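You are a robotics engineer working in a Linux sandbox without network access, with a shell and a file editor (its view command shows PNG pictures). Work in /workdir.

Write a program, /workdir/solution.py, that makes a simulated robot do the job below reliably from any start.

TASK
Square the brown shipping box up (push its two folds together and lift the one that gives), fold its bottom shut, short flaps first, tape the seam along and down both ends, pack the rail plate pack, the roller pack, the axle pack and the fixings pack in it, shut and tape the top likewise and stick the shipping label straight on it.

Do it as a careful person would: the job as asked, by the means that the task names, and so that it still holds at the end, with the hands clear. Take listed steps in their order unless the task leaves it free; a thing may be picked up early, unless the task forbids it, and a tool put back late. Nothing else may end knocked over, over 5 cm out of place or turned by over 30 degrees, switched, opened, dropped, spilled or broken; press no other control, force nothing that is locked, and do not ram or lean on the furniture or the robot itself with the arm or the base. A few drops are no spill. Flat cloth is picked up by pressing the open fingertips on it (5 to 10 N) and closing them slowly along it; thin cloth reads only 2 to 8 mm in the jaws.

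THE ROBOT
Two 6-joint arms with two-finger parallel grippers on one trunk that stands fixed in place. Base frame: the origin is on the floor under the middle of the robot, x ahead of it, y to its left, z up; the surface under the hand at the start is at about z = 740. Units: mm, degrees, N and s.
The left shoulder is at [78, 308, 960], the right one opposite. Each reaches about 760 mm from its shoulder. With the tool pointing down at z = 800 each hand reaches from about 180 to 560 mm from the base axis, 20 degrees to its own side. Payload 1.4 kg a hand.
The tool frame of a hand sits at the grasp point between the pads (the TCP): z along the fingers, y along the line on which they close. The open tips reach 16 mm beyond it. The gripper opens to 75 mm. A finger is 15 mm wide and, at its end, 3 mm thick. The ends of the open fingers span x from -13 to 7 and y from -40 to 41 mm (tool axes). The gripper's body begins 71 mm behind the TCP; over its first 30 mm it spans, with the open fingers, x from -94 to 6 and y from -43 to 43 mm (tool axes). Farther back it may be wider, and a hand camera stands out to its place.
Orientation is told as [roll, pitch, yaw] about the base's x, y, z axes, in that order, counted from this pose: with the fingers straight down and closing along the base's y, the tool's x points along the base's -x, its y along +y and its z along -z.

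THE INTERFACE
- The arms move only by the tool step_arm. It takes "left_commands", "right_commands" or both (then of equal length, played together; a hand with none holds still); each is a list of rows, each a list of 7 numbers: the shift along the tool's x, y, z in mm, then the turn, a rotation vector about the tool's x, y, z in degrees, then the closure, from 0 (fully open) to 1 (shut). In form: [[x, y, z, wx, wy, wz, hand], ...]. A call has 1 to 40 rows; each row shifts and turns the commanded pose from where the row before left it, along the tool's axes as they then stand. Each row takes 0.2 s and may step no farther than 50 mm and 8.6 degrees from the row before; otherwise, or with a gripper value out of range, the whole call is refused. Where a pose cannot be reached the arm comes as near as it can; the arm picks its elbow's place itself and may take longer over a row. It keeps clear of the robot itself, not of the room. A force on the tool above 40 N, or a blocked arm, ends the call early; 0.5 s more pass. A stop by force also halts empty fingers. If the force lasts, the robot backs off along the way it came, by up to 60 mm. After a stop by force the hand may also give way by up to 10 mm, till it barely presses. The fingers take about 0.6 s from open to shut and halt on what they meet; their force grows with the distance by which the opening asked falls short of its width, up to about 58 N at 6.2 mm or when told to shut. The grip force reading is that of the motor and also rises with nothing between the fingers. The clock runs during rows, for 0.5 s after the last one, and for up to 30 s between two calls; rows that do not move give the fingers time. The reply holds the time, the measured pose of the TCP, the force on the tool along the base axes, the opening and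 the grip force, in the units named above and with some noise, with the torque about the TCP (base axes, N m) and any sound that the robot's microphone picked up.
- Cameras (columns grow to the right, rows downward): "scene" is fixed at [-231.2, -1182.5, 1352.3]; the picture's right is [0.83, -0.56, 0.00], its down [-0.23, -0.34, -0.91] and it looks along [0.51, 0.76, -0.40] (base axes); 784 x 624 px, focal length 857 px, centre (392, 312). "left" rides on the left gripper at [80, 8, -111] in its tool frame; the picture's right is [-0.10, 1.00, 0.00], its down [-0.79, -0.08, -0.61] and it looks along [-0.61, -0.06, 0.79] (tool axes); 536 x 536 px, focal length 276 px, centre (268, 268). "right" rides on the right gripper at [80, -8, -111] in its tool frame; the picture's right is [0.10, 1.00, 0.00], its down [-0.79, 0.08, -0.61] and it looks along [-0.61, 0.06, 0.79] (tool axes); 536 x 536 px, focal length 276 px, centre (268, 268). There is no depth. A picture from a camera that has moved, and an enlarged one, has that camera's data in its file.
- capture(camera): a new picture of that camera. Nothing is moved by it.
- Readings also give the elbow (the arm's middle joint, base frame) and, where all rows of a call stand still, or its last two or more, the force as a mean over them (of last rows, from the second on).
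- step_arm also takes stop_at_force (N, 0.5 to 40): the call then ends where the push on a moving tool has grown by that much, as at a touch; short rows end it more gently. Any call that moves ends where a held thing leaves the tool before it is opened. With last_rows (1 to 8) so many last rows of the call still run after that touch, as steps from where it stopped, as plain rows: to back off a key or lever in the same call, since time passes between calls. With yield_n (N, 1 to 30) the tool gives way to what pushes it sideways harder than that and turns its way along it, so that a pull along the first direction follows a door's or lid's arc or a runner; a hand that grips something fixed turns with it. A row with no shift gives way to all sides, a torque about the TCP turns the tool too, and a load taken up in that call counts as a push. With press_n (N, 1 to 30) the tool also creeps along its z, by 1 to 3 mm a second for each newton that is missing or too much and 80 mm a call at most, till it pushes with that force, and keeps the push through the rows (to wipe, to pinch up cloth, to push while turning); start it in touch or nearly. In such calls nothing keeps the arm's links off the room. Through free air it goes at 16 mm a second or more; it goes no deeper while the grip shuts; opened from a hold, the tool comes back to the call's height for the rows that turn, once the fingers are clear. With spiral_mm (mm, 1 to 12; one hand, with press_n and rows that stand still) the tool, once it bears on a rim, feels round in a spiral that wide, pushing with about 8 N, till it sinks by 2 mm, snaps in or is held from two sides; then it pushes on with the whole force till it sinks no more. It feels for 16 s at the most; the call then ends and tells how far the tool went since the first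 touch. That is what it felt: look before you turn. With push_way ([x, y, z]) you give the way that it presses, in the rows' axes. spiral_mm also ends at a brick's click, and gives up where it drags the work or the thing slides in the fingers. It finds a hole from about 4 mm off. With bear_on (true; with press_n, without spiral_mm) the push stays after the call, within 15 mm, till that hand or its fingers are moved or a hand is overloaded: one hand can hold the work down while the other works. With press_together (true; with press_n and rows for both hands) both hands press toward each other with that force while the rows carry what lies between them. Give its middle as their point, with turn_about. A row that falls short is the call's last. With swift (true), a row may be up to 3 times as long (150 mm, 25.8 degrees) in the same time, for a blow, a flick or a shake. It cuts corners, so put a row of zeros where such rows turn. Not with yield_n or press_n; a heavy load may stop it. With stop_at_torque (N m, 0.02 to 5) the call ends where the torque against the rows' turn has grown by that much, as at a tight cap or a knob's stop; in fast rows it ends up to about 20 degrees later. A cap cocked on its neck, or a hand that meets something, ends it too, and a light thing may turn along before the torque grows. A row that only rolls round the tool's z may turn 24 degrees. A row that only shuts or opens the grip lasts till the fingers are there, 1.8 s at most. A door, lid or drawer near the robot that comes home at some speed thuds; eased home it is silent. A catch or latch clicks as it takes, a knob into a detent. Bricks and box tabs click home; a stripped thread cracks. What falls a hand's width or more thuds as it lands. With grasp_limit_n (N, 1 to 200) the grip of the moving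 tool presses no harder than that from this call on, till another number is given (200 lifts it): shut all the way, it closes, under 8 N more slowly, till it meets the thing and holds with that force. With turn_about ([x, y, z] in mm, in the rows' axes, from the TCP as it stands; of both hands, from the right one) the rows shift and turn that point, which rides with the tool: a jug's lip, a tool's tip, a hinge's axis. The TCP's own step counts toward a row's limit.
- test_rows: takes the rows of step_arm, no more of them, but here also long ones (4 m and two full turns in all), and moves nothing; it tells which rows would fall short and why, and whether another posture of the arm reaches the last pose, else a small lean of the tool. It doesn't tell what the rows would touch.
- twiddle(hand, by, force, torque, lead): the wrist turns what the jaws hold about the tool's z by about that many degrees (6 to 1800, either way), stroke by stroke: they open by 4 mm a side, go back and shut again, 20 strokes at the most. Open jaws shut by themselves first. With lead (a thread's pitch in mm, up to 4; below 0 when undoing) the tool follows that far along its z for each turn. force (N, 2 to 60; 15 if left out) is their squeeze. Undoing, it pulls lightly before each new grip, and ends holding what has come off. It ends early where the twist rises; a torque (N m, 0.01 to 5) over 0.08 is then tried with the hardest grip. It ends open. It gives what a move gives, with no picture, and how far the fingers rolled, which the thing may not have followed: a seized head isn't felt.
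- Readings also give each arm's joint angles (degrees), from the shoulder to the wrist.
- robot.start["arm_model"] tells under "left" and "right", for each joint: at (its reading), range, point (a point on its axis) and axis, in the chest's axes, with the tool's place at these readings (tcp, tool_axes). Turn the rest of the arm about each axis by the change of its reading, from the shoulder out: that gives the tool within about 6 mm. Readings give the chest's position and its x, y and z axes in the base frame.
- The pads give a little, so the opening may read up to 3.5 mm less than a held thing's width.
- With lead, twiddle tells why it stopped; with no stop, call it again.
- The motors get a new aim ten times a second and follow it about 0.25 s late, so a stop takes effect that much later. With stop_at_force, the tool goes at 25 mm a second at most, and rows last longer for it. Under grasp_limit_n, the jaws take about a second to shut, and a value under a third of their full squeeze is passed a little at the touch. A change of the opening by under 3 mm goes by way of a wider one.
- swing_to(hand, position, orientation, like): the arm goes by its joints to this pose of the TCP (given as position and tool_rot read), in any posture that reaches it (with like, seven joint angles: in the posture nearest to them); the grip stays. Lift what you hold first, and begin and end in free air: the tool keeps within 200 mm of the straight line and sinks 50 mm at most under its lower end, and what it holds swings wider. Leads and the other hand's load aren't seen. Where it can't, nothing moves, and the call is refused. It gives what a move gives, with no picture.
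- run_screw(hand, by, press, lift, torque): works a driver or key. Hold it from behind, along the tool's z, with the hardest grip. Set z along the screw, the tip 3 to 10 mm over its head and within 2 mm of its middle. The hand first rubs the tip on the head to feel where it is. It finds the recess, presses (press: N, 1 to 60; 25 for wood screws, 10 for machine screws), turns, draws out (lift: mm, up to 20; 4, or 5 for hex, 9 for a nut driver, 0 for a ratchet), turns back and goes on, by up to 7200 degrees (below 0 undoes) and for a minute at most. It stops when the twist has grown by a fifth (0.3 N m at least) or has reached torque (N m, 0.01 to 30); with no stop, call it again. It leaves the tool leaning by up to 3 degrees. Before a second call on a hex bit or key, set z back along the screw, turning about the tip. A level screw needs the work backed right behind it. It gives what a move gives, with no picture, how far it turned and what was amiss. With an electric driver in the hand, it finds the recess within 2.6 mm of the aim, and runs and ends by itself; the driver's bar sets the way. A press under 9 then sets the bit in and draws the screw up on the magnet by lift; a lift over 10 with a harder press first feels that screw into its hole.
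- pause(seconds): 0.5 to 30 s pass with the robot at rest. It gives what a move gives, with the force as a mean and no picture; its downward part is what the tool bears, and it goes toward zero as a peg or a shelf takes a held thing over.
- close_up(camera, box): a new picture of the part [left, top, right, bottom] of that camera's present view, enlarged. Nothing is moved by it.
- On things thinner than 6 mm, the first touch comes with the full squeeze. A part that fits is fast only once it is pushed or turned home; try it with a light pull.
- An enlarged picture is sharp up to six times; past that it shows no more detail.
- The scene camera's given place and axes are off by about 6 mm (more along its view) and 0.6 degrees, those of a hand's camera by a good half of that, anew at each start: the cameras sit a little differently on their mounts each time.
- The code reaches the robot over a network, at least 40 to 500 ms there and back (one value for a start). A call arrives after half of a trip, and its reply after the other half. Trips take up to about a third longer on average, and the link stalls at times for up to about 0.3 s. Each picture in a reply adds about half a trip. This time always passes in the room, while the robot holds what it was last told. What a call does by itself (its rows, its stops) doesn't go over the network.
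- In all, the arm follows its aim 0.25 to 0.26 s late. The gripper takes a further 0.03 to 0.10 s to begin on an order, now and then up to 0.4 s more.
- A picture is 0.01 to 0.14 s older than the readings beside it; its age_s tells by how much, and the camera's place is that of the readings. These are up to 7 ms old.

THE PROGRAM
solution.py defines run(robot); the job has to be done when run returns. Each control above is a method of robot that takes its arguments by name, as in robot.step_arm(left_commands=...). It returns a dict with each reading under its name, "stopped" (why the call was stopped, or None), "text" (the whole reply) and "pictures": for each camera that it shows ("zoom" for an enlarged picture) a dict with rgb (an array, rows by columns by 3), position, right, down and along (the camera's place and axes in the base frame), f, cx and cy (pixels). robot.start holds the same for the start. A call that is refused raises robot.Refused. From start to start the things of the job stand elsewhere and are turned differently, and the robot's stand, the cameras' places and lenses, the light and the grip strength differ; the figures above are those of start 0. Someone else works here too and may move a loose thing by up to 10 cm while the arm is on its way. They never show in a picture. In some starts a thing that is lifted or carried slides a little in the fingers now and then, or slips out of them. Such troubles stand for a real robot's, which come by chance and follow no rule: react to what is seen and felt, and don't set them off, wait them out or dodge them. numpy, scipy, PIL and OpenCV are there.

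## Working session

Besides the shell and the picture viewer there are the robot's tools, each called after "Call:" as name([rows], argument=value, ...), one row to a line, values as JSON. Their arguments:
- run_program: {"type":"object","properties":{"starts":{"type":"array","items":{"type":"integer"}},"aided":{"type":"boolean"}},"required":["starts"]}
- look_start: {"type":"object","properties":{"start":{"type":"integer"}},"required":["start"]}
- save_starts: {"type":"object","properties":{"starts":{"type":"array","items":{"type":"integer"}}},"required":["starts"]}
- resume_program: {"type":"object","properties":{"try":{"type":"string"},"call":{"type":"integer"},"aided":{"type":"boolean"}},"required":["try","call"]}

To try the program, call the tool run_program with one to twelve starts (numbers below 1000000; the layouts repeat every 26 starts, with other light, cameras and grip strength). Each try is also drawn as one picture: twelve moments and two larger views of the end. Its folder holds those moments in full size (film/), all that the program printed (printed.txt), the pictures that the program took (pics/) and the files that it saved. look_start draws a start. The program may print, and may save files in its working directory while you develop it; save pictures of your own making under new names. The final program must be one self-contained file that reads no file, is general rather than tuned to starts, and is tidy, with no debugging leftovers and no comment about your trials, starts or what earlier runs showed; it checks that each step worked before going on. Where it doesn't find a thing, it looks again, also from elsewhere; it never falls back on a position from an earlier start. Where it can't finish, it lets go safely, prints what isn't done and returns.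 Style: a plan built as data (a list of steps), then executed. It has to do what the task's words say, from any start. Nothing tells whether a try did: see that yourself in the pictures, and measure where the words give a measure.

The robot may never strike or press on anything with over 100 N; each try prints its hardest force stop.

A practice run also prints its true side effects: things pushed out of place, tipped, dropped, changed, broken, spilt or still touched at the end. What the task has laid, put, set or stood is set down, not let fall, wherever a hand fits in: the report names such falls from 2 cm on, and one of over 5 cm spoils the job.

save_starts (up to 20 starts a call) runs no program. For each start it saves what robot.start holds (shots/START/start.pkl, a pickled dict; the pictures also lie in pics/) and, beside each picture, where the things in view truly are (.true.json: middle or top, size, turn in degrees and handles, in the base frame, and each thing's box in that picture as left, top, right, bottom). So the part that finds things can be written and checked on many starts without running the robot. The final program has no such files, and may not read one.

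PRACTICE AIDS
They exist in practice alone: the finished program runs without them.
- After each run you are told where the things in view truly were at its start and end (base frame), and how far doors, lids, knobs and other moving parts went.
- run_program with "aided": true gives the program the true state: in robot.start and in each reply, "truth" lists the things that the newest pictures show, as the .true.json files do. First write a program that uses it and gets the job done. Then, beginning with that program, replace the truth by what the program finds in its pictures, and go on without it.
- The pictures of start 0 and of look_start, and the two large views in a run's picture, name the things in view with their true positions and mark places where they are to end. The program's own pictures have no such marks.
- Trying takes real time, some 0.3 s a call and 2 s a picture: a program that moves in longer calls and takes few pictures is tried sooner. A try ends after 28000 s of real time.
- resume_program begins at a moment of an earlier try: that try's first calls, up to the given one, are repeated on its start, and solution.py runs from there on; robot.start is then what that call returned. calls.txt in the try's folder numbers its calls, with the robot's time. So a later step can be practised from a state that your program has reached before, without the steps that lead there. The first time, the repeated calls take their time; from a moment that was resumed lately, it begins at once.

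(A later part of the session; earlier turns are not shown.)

```bash
cd /workdir && ls && wc -l src/*.py && cat tmp/e1.py
```

```text
dev
pics
runs
shots
solution.py
src
src_old
src_v1
src_v2
src_v3
src_v4
src_v5
src_v6
src_v7
start0
tmp
   121 src/a_geom.py
   191 src/b_body.py
   218 src/c_rig.py
   117 src/d_things.py
   194 src/e_sight.py
   110 src/f_eyes.py
   150 src/g_find.py
   118 src/h_look.py
   252 src/j_packs.py
   116 src/k_square.py
   125 src/l_carry.py
   166 src/m_flaps.py
   314 src/n_tape.py
   115 src/o_label.py
   109 src/z_plan.py
  2416 total
def snap(job): job.eyes.shoot(); log('snap',NPIC[0]-1,'w',job.rig.width(job.rig.right),job.rig.reply['right_finger_force'])
def run(robot):
    job=Job(robot); s=job.scene
    if not steps(job,0,1): return
    A=flat_pose(620,-500,TABLE+GUN_HEIGHT,35); B=flat_pose(570,-580,TABLE+GUN_HEIGHT,-20)
    def test(job):
        slide_gun(job,A); snap(job)
        turn_gun_over(job,B)
    job.manages(test); snap(job); log('gun z',s.gun[2,2])
    def test2(job):
        slide_gun(job,A@GUN_OVER); snap(job)
        turn_gun_over(job,B)
    if s.gun[2,2]<0: job.manages(test2); snap(job)
    def test3(job):
        slide_gun(job,flat_pose(790,-640,TABLE+GUN_HEIGHT,-15)@(np.eye(4) if face_up(s.gun) else GUN_OVER)); snap(job)
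        for f in (6,10):
            drag_gun(job,90*unit(level(ARM_BASE['right']-s.gun[:3,3])),f); snap(job)
    job.manages(test3)
```

```bash
cd /workdir && cat src/n_tape.py
```

```text
# ---------------------------------------------------------------- taping
# Upright, the gun can be worked only with the hand's camera toward its nose; so that the hand can take it that way round,
# it is first turned on the table with the other grip.

ROLLER, TAPE_LEG = 12.0, 49.0


def handle_grip(side, at, tilt):
    return pose((at, 36, 0), tool_axes((sin(tilt), 0, -cos(tilt)), side * EY))


WORKING_GRIP = handle_grip(-1, -190, 10)


def gun_load(grip):
    return Load("gun", grip, 4.5, (-115, 45, 0), GUN_BALLS)


def handle_up(gun):
    """The frame in which grips are given, for a gun that lies either way up."""
    return gun if face_up(gun) else gun @ GUN_OVER


def expect_gun(job):
    last = job.scene.gun
    if strayed(last, see_gun(job, roam=False), 20, 8):
        raise Trouble("the tape gun is no longer where it was")


def grip_handle(job, grip, force=200):
    rig, scene, right = job.rig, job.scene, job.rig.right
    rig.travel(right, handle_up(scene.gun) @ grip @ pose(-70 * EZ), scene.blocks(), 70)
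    expect_gun(job)
    tool = handle_up(scene.gun) @ grip
    rig.move({right: rig.settle(right, tool @ pose(-45 * EZ)) @ tool}, rest=1)
    if not 14 < rig.grip(right, force) < 28:
        raise Trouble("the fingers have missed the tape gun's handle")


def release_handle(job, tool):
    job.rig.jaws(job.rig.right, 70)
    job.rig.move({job.rig.right: tool @ pose(-80 * EZ)}, rest=1)
    see_gun(job)


def sliding_grip(job, *guns):
    """The grip that suits some places of the gun, and its room."""
    blocks, found = job.scene.blocks("gun"), []
    for side, tilts in ((1, (-20, 25, 44)), (-1, (-35, 0, 30))):
        numbers, room = best_posture(job.rig.right, lambda *grip: [(handle_up(gun) @ handle_grip(side, *grip), blocks) for gun in guns],
                                     [(-265, -200, -190 if side > 0 else -225), tilts], 70, tries=50)
        found.append((handle_grip(side, *numbers), room))
    return max(found, key=lambda way: way[1])


def drag_gun(job, way, force=8):
    """Presses the shut fingertips on the gun's roll and drags it along."""
    rig, scene, right = job.rig, job.scene, job.rig.right
    blocks = scene.blocks("gun")

    def pressing(share, up, *lean):
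        top = apply(scene.gun, level(HUB)) + EZ * ramp(abs(scene.gun[2, 2]), (0, 1), (53, 26))
        return touching(top + share * way + up * EZ, EZ, turn(EZ, heading(top - ARM_BASE["right"])) @ pointing(*lean))

    lean = choose(right, lambda *lean: [(pressing(*stage, *lean), blocks) for stage in ((0, 0), (0, 45), (1, 0))], [(10, 30, 68), (-20, 0, 20), (-30, 0, 210)])
    rig.travel(right, pressing(0, 45, *lean), blocks + [(scene.gun @ pose(level(HUB)), vec(54, 54, 29))], 0)
    expect_gun(job)
    rig.move({right: [pressing(0, 0, *lean), right.pressing(pressing(0, 0, *lean), -force * EZ)]}, speed=50)
    rig.move({right: [right.pressing(pressing(share, 0, *lean), 0.4 * force * unit(way) - force * EZ) for share in (0.2, 0.6, 1)]}, speed=40, rest=1)
    rig.move({right: [rig.at(right), shifted(rig.at(right), 70 * EZ)]}, rest=1)
    see_gun(job)


def slide_gun(job, goal):
    """Slides and turns the gun on the table."""
    rig, scene, right = job.rig, job.scene, job.rig.right
    grip, room = sliding_grip(job, scene.gun, goal)
    if room < -8:
        raise Trouble("the tape gun is out of reach")
    grip_handle(job, grip)
    scene.gun, tool = goal, handle_up(goal) @ grip
    rig.move({right: tool}, rest=2)
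    rig.settle(right, tool)
    release_handle(job, tool)


def turn_gun_over(job, goal, force=12):
    """Lifts the gun by the very end of its handle, so loosely that it swings down, and lays it down the other way up."""
    rig, scene, right = job.rig, job.scene, job.rig.right
    grip = handle_grip(-1, -270, 0)
    grip_handle(job, grip, force)
    tool = handle_up(scene.gun) @ grip
    out = unit(level(tool[:3, 3] - ARM_BASE["right"]))

    def lifting(share):
        return pose(tool[:3, 3] + share * (270 * EZ + 70 * scene.gun[:3, 0]), turn(np.cross(out, EZ), 15 * share ** 3) @ tool[:3, :3])

    def laying(angle, up=0):
        return pose(apply(goal @ pose(rot=turn(EY, angle)), (-270, 36, 0)) + (up - 20 * (1 - cos(angle))) * EZ, (goal @ handle_grip(1, 0, 0.6 * angle))[:3, :3])

    rig.move({right: [lifting(share) for share in (0.4, 0.7, 1)]}, rest=3); snap(job)
    scene.gun = goal
    rig.move({right: laying(85, 45)}, rest=2); snap(job)
    rig.move({right: [laying(angle) for angle in range(80, 39, -10)]}, rest=1); snap(job)
    rig.move({right: [laying(angle) for angle in range(30, -1, -10)]}, rest=1); snap(job)
    release_handle(job, laying(0))


def room_to_take(job, gun):
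    tool, blocks = gun @ WORKING_GRIP, job.scene.blocks("gun")
    return posture_room(job.rig.right, [(stage, blocks) for stage in (tool, tool @ pose(-70 * EZ), shifted(tool, 90 * EZ))], 70)


def take_gun(job):
    rig, scene, right = job.rig, job.scene, job.rig.right
    if room_to_take(job, scene.gun) < 4:
        places = sorted(itertools.product(range(365, 486, 20), range(-595, -454, 20), (30, 40, 50, 60)), key=lambda place: norm(vec(*place) - (425, -535, 40)))
        slide_gun(job, first_with_room([flat_pose(x, y, TABLE + GUN_HEIGHT, yaw) @ pose(-WORKING_GRIP[:3, 3]) for x, y, yaw in places if x > scene.front_edge + 30],
                                       lambda gun: clearances(moved_balls(gun, GUN_BALLS), scene.blocks("gun", "table")).min() - 20,
                                       lambda gun: room_to_take(job, gun) - 6))
    grip_handle(job, WORKING_GRIP)
    right.load = gun_load(WORKING_GRIP)
    rig.move({right: shifted(scene.gun @ WORKING_GRIP, 90 * EZ)}, rest=1)


def check_gun_in_hand(job):
    right = job.rig.right
    grip = find_in_hand(job.eyes.shoot(right), "gun", GUN_RED, right.load.grip)
    if grip is None:
        raise Trouble("the tape gun has slipped")
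    right.load = gun_load(grip)
    if strayed(grip, WORKING_GRIP, 25, 8):
        raise Trouble("the tape gun has turned in the fingers")


def lay_gun_down(job):
    rig, scene, right = job.rig, job.scene, job.rig.right
    tool = scene.gun @ pose(right.load.grip[:3, 3], WORKING_GRIP[:3, :3])
    rig.travel(right, shifted(tool, (70 + 3 * gap(right.load.grip, WORKING_GRIP)[1]) * EZ), scene.blocks("gun"))
    rig.move({right: tool}, speed=60, rest=1)
    right.load = Load()
    rig.move({right: tool}, rest=2)
    rig.jaws(right, 70)
    rig.move({right: tool @ pose(-80 * EZ)}, rest=1)
    see_gun(job)


def roller_pose(along, height, tilt):
    """The upright gun's pose in the box's frame."""
    nose, blade = -EZ * cos(tilt) - EX * sin(tilt), EX * cos(tilt) - EZ * sin(tilt)
    return pose((along, 0, height), np.column_stack([nose, blade, np.cross(nose, blade)]))


class Stroke:
    """Leads the gun's roller along the seam's plane and keeps it straight."""

    def __init__(self, job):
        self.rig, self.scene, self.trim = job.rig, job.scene, np.zeros(4)

    def tool(self, along, height, tilt):
        axes = from_rotvec(self.trim[1:]) @ roller_pose(along, height, tilt)[:3, :3]
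        return self.scene.box.frame @ pose((along, self.trim[0], height), axes) @ self.rig.right.load.grip

    def roll(self, *stages, also=()):
        """Each stage is a place along the box, a height, a tilt, and the force along the box and upward; tells where the roller is."""
        right, frame, path = self.rig.right, self.scene.box.frame, []
        gun = inverse(right.load.grip)
        for along, height, tilt, push, lift in stages:
            path.append(right.pressing(self.tool(along, height, tilt), frame[:3, :3] @ (push, 0, lift), gun[:3, 3]))
        self.rig.move({right: path, **dict(also)}, speed=50, spin=20, rest=1)
        asked, got = (inverse(frame) @ tool @ gun for tool in (self.tool(*stages[-1][:3]), self.rig.at(right)))
        askew = to_rotvec(from_rotvec(-self.trim[1:]) @ asked[:3, :3] @ got[:3, :3].T)
        self.trim = np.clip(self.trim * (0.6, 0.85, 0.85, 0.85) + 0.6 * vec(-got[1, 3], *askew), -10, 10)
        return got[:3, 3]


def hold_seam(job):
    """The open left fingers press both long flaps down."""
    rig, box, left = job.rig, job.scene.box, job.rig.left

    def over(height, along, lean):
        return box.frame @ tip_at((along, 0, box.top + height), pointing(lean, 0, -90))

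    manner = choose(left, lambda *manner: [(over(75, *manner), job.scene.blocks("gun", "box"))], [(-75, -60, -55), (24, 28, 45)], 70, tries=30)
    rig.travel(left, over(75, *manner), job.scene.blocks("gun"), 70)
    trim = rig.settle(left, over(75, *manner))
    rig.move({left: trim @ over(42, *manner)})
    left.opening = 44
    rig.move({left: left.pressing(trim @ over(0, *manner), -15 * EZ)}, rest=2)
    box.upper.update(far=90.0, near=90.0)


def gun_tilt(along):
    return ramp(-along, (-130, -15, 125), (10, 5, -54))


def way_off(box):
    """The stages in which the roller leaves the left end wall, so that the tape parts on the blade."""
    wall, low = END_WALL + ROLLER, box.top - TAPE_LEG
    return [(-wall, low, -54), (-wall - 50, low, -35), (-wall - 78, low + 58, -20)]


def pinning_pose(box, height, along, across, *lean):
    return box.frame @ touching(vec(along, across, box.top + height), EZ, pointing(*lean))


def plan_pinning(job, box, tries):
    """Where and how the left hand can hold the box down beside the seam while the gun passes, and its room."""
    stages = [(along, box.top + ROLLER, gun_tilt(along)) for along in (25, -20, -70, -120)] + way_off(box)
    guns = [box.frame @ roller_pose(*stage) for stage in stages]
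    swept = np.vstack([balls for gun in guns for balls in (job.rig.right.shape(gun @ WORKING_GRIP, 20)[0], moved_balls(gun, GUN_BALLS))])
    blocks = job.scene.blocks("box", "gun") + box.blocks(far=90, near=90)
    return best_posture(job.rig.left, lambda *pin: [(pinning_pose(box, height, *pin), blocks, swept) for height in (0, 25)],
                        [(-50, -25, 40), (50, 64, 76), (0, 30, 50), (-48, -30, 0), (-120, -30, 120)], tries=tries)


def roll_tape_on(job):
    """Rolls the tape up the right end wall, along the seam and down the left end wall, and cuts it there."""
    rig, scene, box = job.rig, job.scene, job.scene.box
    left, right = rig.arms
    stroke, blocks = Stroke(job), scene.blocks("box", "gun") + box.blocks(far=90, near=90)
    wall, top, low = END_WALL + ROLLER, box.top + ROLLER, box.top - TAPE_LEG
    pin, room = plan_pinning(job, box, 200)
    if room < -12:
        raise Trouble("the left hand has no room to hold the box")

    def pinning(height):
        return pinning_pose(box, height, *pin)

    hold_seam(job)
    rig.travel(right, stroke.tool(wall + 45, low + 10, 10), blocks)
    check_gun_in_hand(job)
    box = expect_box(job)
    stroke.roll((wall + 15, low, 10, 0, 0))
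    stroke.roll((wall + 10, low, 10, 0, 0))
    stroke.roll((wall, low, 10, -5, 0))
    felt = stroke.roll((wall, top - 40, 10, -5, 0))[0]
    for height in (-17, *range(-5, 40, 6)):
        if stroke.roll((wall, top + height, 10, -5, 0))[0] < felt - 6:
            break
    else:
        raise Trouble("the roller does not climb the box's edge")
    if stroke.roll((108, top, 10, 0, 0), (108, top, 10, 0, -7))[2] < top - 8:
        raise Trouble("the roller has missed the top of the box")
    for along in (85, 55, 25):
        stroke.roll((along, top, gun_tilt(along), 0, -7))
    rig.move({left: [rig.at(left), shifted(rig.at(left), 30 * EZ)]})
    rig.travel(left, pinning(25), blocks, 0)
    rig.move({left: [pinning(0), left.pressing(pinning(0), -12 * EZ)]}, speed=70)
    for along in (-10, -45, -80, -110, -128):
        stroke.roll((along, top, gun_tilt(along), 0, -7))
    for along in (-140, -148, -156, -164):
        if stroke.roll((along, top - 8, -54, 0, -3))[2] < top - 9:
            break
    else:
        raise Trouble("the roller does not get over the box's far end")
    bracing = {left: left.pressing(pinning(0), -16 * EZ - 3.5 * box.frame[:3, 0])}
    too_high = 0.0
    for down, push in ((22, 0), (22, 0), (24, 4.5), (36, 4.5), (TAPE_LEG + 2, 4.5)):
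        too_high += stroke.roll((-wall, box.top - down - too_high, -54, push, -push / 4), also=bracing if push else ())[2] - box.top + down
        if too_high > 30:
            raise Trouble("the roller does not go down the box's far end")
    rig.move({right: [stroke.tool(*stage) for stage in way_off(box)], left: left.pressing(pinning(0), -12 * EZ)})
    rig.move({left: [pinning(0), pinning(25)]})


def taped(pictures, box):
    """Whether pictures show a strip that differs from the card on both its sides, along both halves of the seam and down both ends."""
    stretches = [(box.frame, [(u * end, 0, box.top + 2) for u in range(10, 115, 8)]) for end in (1, -1)]
    stretches += [(box.flap(side, 0), [(CARD + 1, 0, -down) for down in range(4, 30, 3)]) for side in SIDES]

    def shows(picture, frame, line):
        points = apply(frame, [np.add(line, v * EY) for v in (-45, -11, 11, 45)])
        seen = picture.sees(points.reshape(-1, 3), box.blocks(far=90, near=90)).reshape(4, -1).all(axis=0)
        shades = np.log(sample(picture.rgb, picture.project(points)[0]) + 5)
        differs = np.linalg.norm(shades[1:3] - shades[::3].mean(axis=0), axis=2).min(axis=0) > 0.08
        return np.mean(seen & differs) > 0.65

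    return all(any(shows(picture, *stretch) for picture in pictures) for stretch in stretches)


def seam_is_taped(job):
    box = job.scene.box
    pictures = [peer(job, arm, apply(box.frame, (90 * arm.outward, 0, box.top)), arm.outward * box.frame[:3, 0] + 0.8 * EZ) for arm in job.rig.arms]
    box = see_box(job, pictures + [job.eyes.shoot()])
    return any(taped(pictures + more, box) for more in views(job, []))


def tape_seam(job):
    upper = job.scene.box.upper
    if min(upper["far"], upper["near"]) < 35:
        fold_long_flaps(job)
    elif min(upper["far"], upper["near"]) > 80 and seam_is_taped(job):
        return
    take_gun(job)
    roll_tape_on(job)
    lay_gun_down(job)
    if not seam_is_taped(job):
        raise Trouble("the tape does not run along the whole seam and down both ends")


def set_box_askew(job):
    """Puts the box where, and turned so that, one hand can work along its seam while the other holds it."""
    scene, box = job.scene, job.scene.box
    ends = [roller_pose(END_WALL + 60, box.top - TAPE_LEG, 10), *(roller_pose(*stage) for stage in way_off(box)[1:])]
    gun, blocks = np.vstack([moved_balls(end, GUN_BALLS) for end in ends]), scene.blocks("box", "table", "gun")
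    carry_box(job, first_with_room(box_places(scene, (380, -150, -57), range(-45, 31, 15), (0, -5, -10, 4)),
                                   lambda place: clearances(moved_balls(place, gun), blocks).min() - 10,
                                   lambda place: posture_room(job.rig.right, [(place @ end @ WORKING_GRIP, blocks) for end in ends], 20) + 5,
                                   lambda place: carry_stages(scene, box, place, False)[1] - 6,
                                   lambda place: plan_pinning(job, box.moved(place), 50)[1] + 12,
                                   lambda place: plan_carry(job, box, place, False)[2]))
```

Call:
run_program(starts=[4,2,17], aided=true)

```text
start 4: the program ran to its end; ended at 286 s after 146 calls; force stops 0; side effects: none; picture: runs/064_start4/film.png
truly, at the start (base frame, mm): brown shipping box middle [342.0, -117.0, 742.0], turned -86.0 degrees; rail plate pack middle [355.0, 59.0, 754.0], turned 6.0 degrees; brown shipping box inside top [297.0, -120.0, 828.0], turned -86.0 degrees; roller pack middle [234.0, 142.0, 755.0], turned 167.0 degrees; axle pack middle [237.0, 275.0, 751.0], turned -145.0 degrees; fixings pack middle [346.0, 243.0, 757.0], turned 150.0 degrees; shipping label middle [496.0, 199.0, 815.0], turned -91.0 degrees; label feeder middle [522.0, 198.0, 777.0], turned -91.0 degrees; brown shipping box left wall middle [339.0, -82.0, 749.0], turned to 2.0 degrees (shut 90.0, open 0.0); brown shipping box left bottom flap middle [250.0, -88.0, 749.0], turned to 0.0 degrees (shut 90.0, open 0.0); brown shipping box front bottom flap middle [248.0, -123.0, 742.0], turned to 0.0 degrees (shut 90.0, open 0.0); brown shipping box left top flap middle [429.0, -76.0, 749.0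], turned to 0.0 degrees (shut 90.0, open 0.0); brown shipping box front top flap middle [435.0, -111.0, 742.0], turned to 0.0 degrees (shut 90.0, open 0.0); brown shipping box back wall middle [352.0, -287.0, 752.0], turned to 178.0 degrees (shut 90.0, open 0.0); brown shipping box back bottom flap middle [258.0, -292.0, 752.0], turned to 0.0 degrees (shut 90.0, open 0.0); brown shipping box back top flap middle [446.0, -281.0, 752.0], turned to 0.0 degrees (shut 90.0, open 0.0)
truly, at the end (base frame, mm): brown shipping box middle [342.0, -117.0, 742.0], turned -86.0 degrees; rail plate pack middle [355.0, 59.0, 754.0], turned 6.0 degrees; brown shipping box inside top [297.0, -120.0, 828.0], turned -86.0 degrees; roller pack middle [234.0, 142.0, 755.0], turned 167.0 degrees; axle pack middle [237.0, 275.0, 751.0], turned -145.0 degrees; fixings pack middle [346.0, 243.0, 757.0], turned 150.0 degrees; shipping label middle [496.0, 199.0, 815.0], turned -91.0 degrees; red tape gun middle [670.0, -563.0, 769.0], turned -15.0 degrees; brown shipping box right top flap middle [444.0, -316.0, 745.0], turned to -0.0 degrees (shut 90.0, open 0.0); brown shipping box back top flap middle [446.0, -281.0, 752.0], turned to 0.0 degrees (shut 90.0, open 0.0); brown shipping box back wall middle [352.0, -287.0, 752.0], turned to 178.0 degrees (shut 90.0, open 0.0); leaflet middle [635.0, -168.0, 873.0], turned -95.0 degrees; brown shipping box back bottom flap middle [258.0, -292.0, 752.0], turned to 0.0 degrees (shut 90.0, open 0.0); brown shipping box front top flap middle [435.0, -111.0, 742.0], turned to 0.0 degrees (shut 90.0, open 0.0); label feeder middle [522.0, 198.0, 777.0], turned -91.0 degrees; brown shipping box left wall middle [339.0, -82.0, 749.0], turned to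 2.0 degrees (shut 90.0, open 0.0)
truly, parts that move: brown shipping box left wall turns from 90 (shut) to 0 (open) degrees: 2 at the start, 2 to 2 on the way, 2 at the end; brown shipping box left bottom flap turns from 90 (shut) to 0 (open) degrees: 0 at the start, 0 to 0 on the way, 0 at the end; brown shipping box front bottom flap turns from 90 (shut) to 0 (open) degrees: 0 at the start, 0 to 0 on the way, 0 at the end; brown shipping box left top flap turns from 90 (shut) to 0 (open) degrees: 0 at the start, 0 to 0 on the way, 0 at the end; brown shipping box front top flap turns from 90 (shut) to 0 (open) degrees: 0 at the start, 0 to 0 on the way, 0 at the end; brown shipping box back wall turns from 90 (shut) to 0 (open) degrees: 178 at the start, 178 to 178 on the way, 178 at the end; brown shipping box back bottom flap turns from 90 (shut) to 0 (open) degrees: 0 at the start, 0 to 0 on the way, 0 at the end; brown shipping box back top flap turns from 90 (shut) to 0 (open) degrees: 0 at the start, 0 to 0 on the way, 0 at the end

start 2: the program ran to its end; ended at 151 s after 69 calls; force stops 0; side effects: none; picture: runs/064_start2/film.png
truly, at the start (base frame, mm): brown shipping box middle [428.0, -150.0, 742.0], turned -75.0 degrees; rail plate pack middle [421.0, 72.0, 754.0], turned 174.0 degrees; brown shipping box inside top [385.0, -162.0, 828.0], turned -75.0 degrees; roller pack middle [397.0, 161.0, 755.0], turned 19.0 degrees; axle pack middle [502.0, 164.0, 751.0], turned 88.0 degrees; fixings pack middle [419.0, 299.0, 757.0], turned 63.0 degrees; shipping label middle [655.0, 160.0, 815.0], turned -70.0 degrees; brown shipping box left bottom flap middle [332.0, -140.0, 749.0], turned to 0.0 degrees (shut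 90.0, open 0.0); brown shipping box front bottom flap middle [338.0, -175.0, 742.0], turned to 0.0 degrees (shut 90.0, open 0.0); brown shipping box left wall middle [419.0, -116.0, 749.0], turned to 2.0 degrees (shut 90.0, open 0.0); brown shipping box left top flap middle [506.0, -93.0, 749.0], turned to 0.0 degrees (shut 90.0, open 0.0); brown shipping box front top flap middle [519.0, -126.0, 742.0], turned to 0.0 degrees (shut 90.0, open 0.0); brown shipping box back bottom flap middle [382.0, -339.0, 752.0], turned to 0.0 degrees (shut 90.0, open 0.0); brown shipping box back wall middle [473.0, -314.0, 752.0], turned to 178.0 degrees (shut 90.0, open 0.0); brown shipping box right bottom flap middle [395.0, -372.0, 745.0], turned to -0.0 degrees (shut 90.0, open 0.0); brown shipping box right wall middle [482.0, -348.0, 745.0], turned to 2.0 degrees (shut 90.0, open 0.0)
truly, at the end (base frame, mm): brown shipping box middle [428.0, -150.0, 742.0], turned -75.0 degrees; rail plate pack middle [421.0, 72.0, 754.0], turned 174.0 degrees; brown shipping box inside top [385.0, -162.0, 828.0], turned -75.0 degrees; roller pack middle [397.0, 161.0, 755.0], turned 19.0 degrees; axle pack middle [502.0, 164.0, 751.0], turned 88.0 degrees; fixings pack middle [419.0, 299.0, 757.0], turned 63.0 degrees; shipping label middle [655.0, 160.0, 815.0], turned -70.0 degrees; red tape gun middle [663.0, -551.0, 769.0], turned -15.0 degrees; brown shipping box right top flap middle [569.0, -324.0, 745.0], turned to -0.0 degrees (shut 90.0, open 0.0); brown shipping box back top flap middle [563.0, -290.0, 752.0], turned to 0.0 degrees (shut 90.0, open 0.0); brown shipping box right wall middle [482.0, -348.0, 745.0], turned to 2.0 degrees (shut 90.0, open 0.0); brown shipping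 box back wall middle [473.0, -314.0, 752.0], turned to 178.0 degrees (shut 90.0, open 0.0); brown shipping box right bottom flap middle [395.0, -372.0, 745.0], turned to -0.0 degrees (shut 90.0, open 0.0); brown shipping box back bottom flap middle [382.0, -339.0, 752.0], turned to 0.0 degrees (shut 90.0, open 0.0); leaflet middle [785.0, -156.0, 873.0], turned -77.0 degrees
truly, parts that move: brown shipping box left bottom flap turns from 90 (shut) to 0 (open) degrees: 0 at the start, 0 to 0 on the way, 0 at the end; brown shipping box front bottom flap turns from 90 (shut) to 0 (open) degrees: 0 at the start, 0 to 0 on the way, 0 at the end; brown shipping box left wall turns from 90 (shut) to 0 (open) degrees: 2 at the start, 2 to 2 on the way, 2 at the end; brown shipping box left top flap turns from 90 (shut) to 0 (open) degrees: 0 at the start, 0 to 0 on the way, 0 at the end; brown shipping box front top flap turns from 90 (shut) to 0 (open) degrees: 0 at the start, 0 to 0 on the way, 0 at the end; brown shipping box back bottom flap turns from 90 (shut) to 0 (open) degrees: 0 at the start, 0 to 0 on the way, 0 at the end; brown shipping box back wall turns from 90 (shut) to 0 (open) degrees: 178 at the start, 178 to 178 on the way, 178 at the end; brown shipping box right bottom flap turns from 90 (shut) to 0 (open) degrees: -0 at the start, -0 to -0 on the way, -0 at the end

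start 17: the program ran to its end; ended at 213 s after 108 calls; force stops 0; side effects: none; picture: runs/064_start17/film.png
truly, at the start (base frame, mm): brown shipping box middle [499.0, -127.0, 742.0], turned -83.0 degrees; rail plate pack middle [566.0, 79.0, 754.0], turned -166.0 degrees; brown shipping box inside top [454.0, -133.0, 828.0], turned -83.0 degrees; roller pack middle [503.0, 189.0, 755.0], turned -130.0 degrees; axle pack middle [515.0, 297.0, 751.0], turned -52.0 degrees; fixings pack middle [619.0, 277.0, 757.0], turned 107.0 degrees; shipping label middle [726.0, 42.0, 815.0], turned -83.0 degrees; brown shipping box left bottom flap middle [405.0, -103.0, 749.0], turned to 0.0 degrees (shut 90.0, open 0.0); brown shipping box front bottom flap middle [405.0, -138.0, 742.0], turned to 0.0 degrees (shut 90.0, open 0.0); brown shipping box left wall middle [494.0, -93.0, 749.0], turned to 2.0 degrees (shut 90.0, open 0.0); brown shipping box back bottom flap middle [425.0, -307.0, 752.0], turned to 0.0 degrees (shut 90.0, open 0.0); brown shipping box right bottom flap middle [433.0, -342.0, 745.0], turned to -0.0 degrees (shut 90.0, open 0.0); brown shipping box back wall middle [518.0, -296.0, 752.0], turned to 178.0 degrees (shut 90.0, open 0.0); brown shipping box left top flap middle [584.0, -82.0, 749.0], turned to 0.0 degrees (shut 90.0, open 0.0); brown shipping box front top flap middle [592.0, -116.0, 742.0], turned to 0.0 degrees (shut 90.0, open 0.0); brown shipping box right wall middle [523.0, -331.0, 745.0], turned to 2.0 degrees (shut 90.0, open 0.0)
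truly, at the end (base frame, mm): brown shipping box middle [499.0, -127.0, 742.0], turned -83.0 degrees; rail plate pack middle [566.0, 79.0, 754.0], turned -166.0 degrees; brown shipping box inside top [454.0, -133.0, 828.0], turned -83.0 degrees; roller pack middle [503.0, 189.0, 755.0], turned -130.0 degrees; axle pack middle [515.0, 297.0, 751.0], turned -52.0 degrees; fixings pack middle [619.0, 277.0, 757.0], turned 107.0 degrees; shipping label middle [726.0, 42.0, 815.0], turned -83.0 degrees; red tape gun middle [495.0, -561.0, 767.0], turned 35.0 degrees; brown shipping box right bottom flap middle [433.0, -342.0, 745.0], turned to -0.0 degrees (shut 90.0, open 0.0); brown shipping box back bottom flap middle [425.0, -307.0, 752.0], turned to 0.0 degrees (shut 90.0, open 0.0); brown shipping box right wall middle [523.0, -331.0, 745.0], turned to 2.0 degrees (shut 90.0, open 0.0); brown shipping box back wall middle [518.0, -296.0, 752.0], turned to 178.0 degrees (shut 90.0, open 0.0); brown shipping box right top flap middle [612.0, -321.0, 745.0], turned to -0.0 degrees (shut 90.0, open 0.0); brown shipping box back top flap middle [612.0, -285.0, 752.0], turned to 0.0 degrees (shut 90.0, open 0.0)
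truly, parts that move: brown shipping box left bottom flap turns from 90 (shut) to 0 (open) degrees: 0 at the start, 0 to 0 on the way, 0 at the end; brown shipping box front bottom flap turns from 90 (shut) to 0 (open) degrees: 0 at the start, 0 to 0 on the way, 0 at the end; brown shipping box left wall turns from 90 (shut) to 0 (open) degrees: 2 at the start, 2 to 2 on the way, 2 at the end; brown shipping box back bottom flap turns from 90 (shut) to 0 (open) degrees: 0 at the start, 0 to 0 on the way, 0 at the end; brown shipping box right bottom flap turns from 90 (shut) to 0 (open) degrees: -0 at the start, -0 to -0 on the way, -0 at the end; brown shipping box back wall turns from 90 (shut) to 0 (open) degrees: 178 at the start, 178 to 178 on the way, 178 at the end; brown shipping box left top flap turns from 90 (shut) to 0 (open) degrees: 0 at the start, 0 to 0 on the way, 0 at the end; brown shipping box front top flap turns from 90 (shut) to 0 (open) degrees: 0 at the start, 0 to 0 on the way, 0 at the end
```

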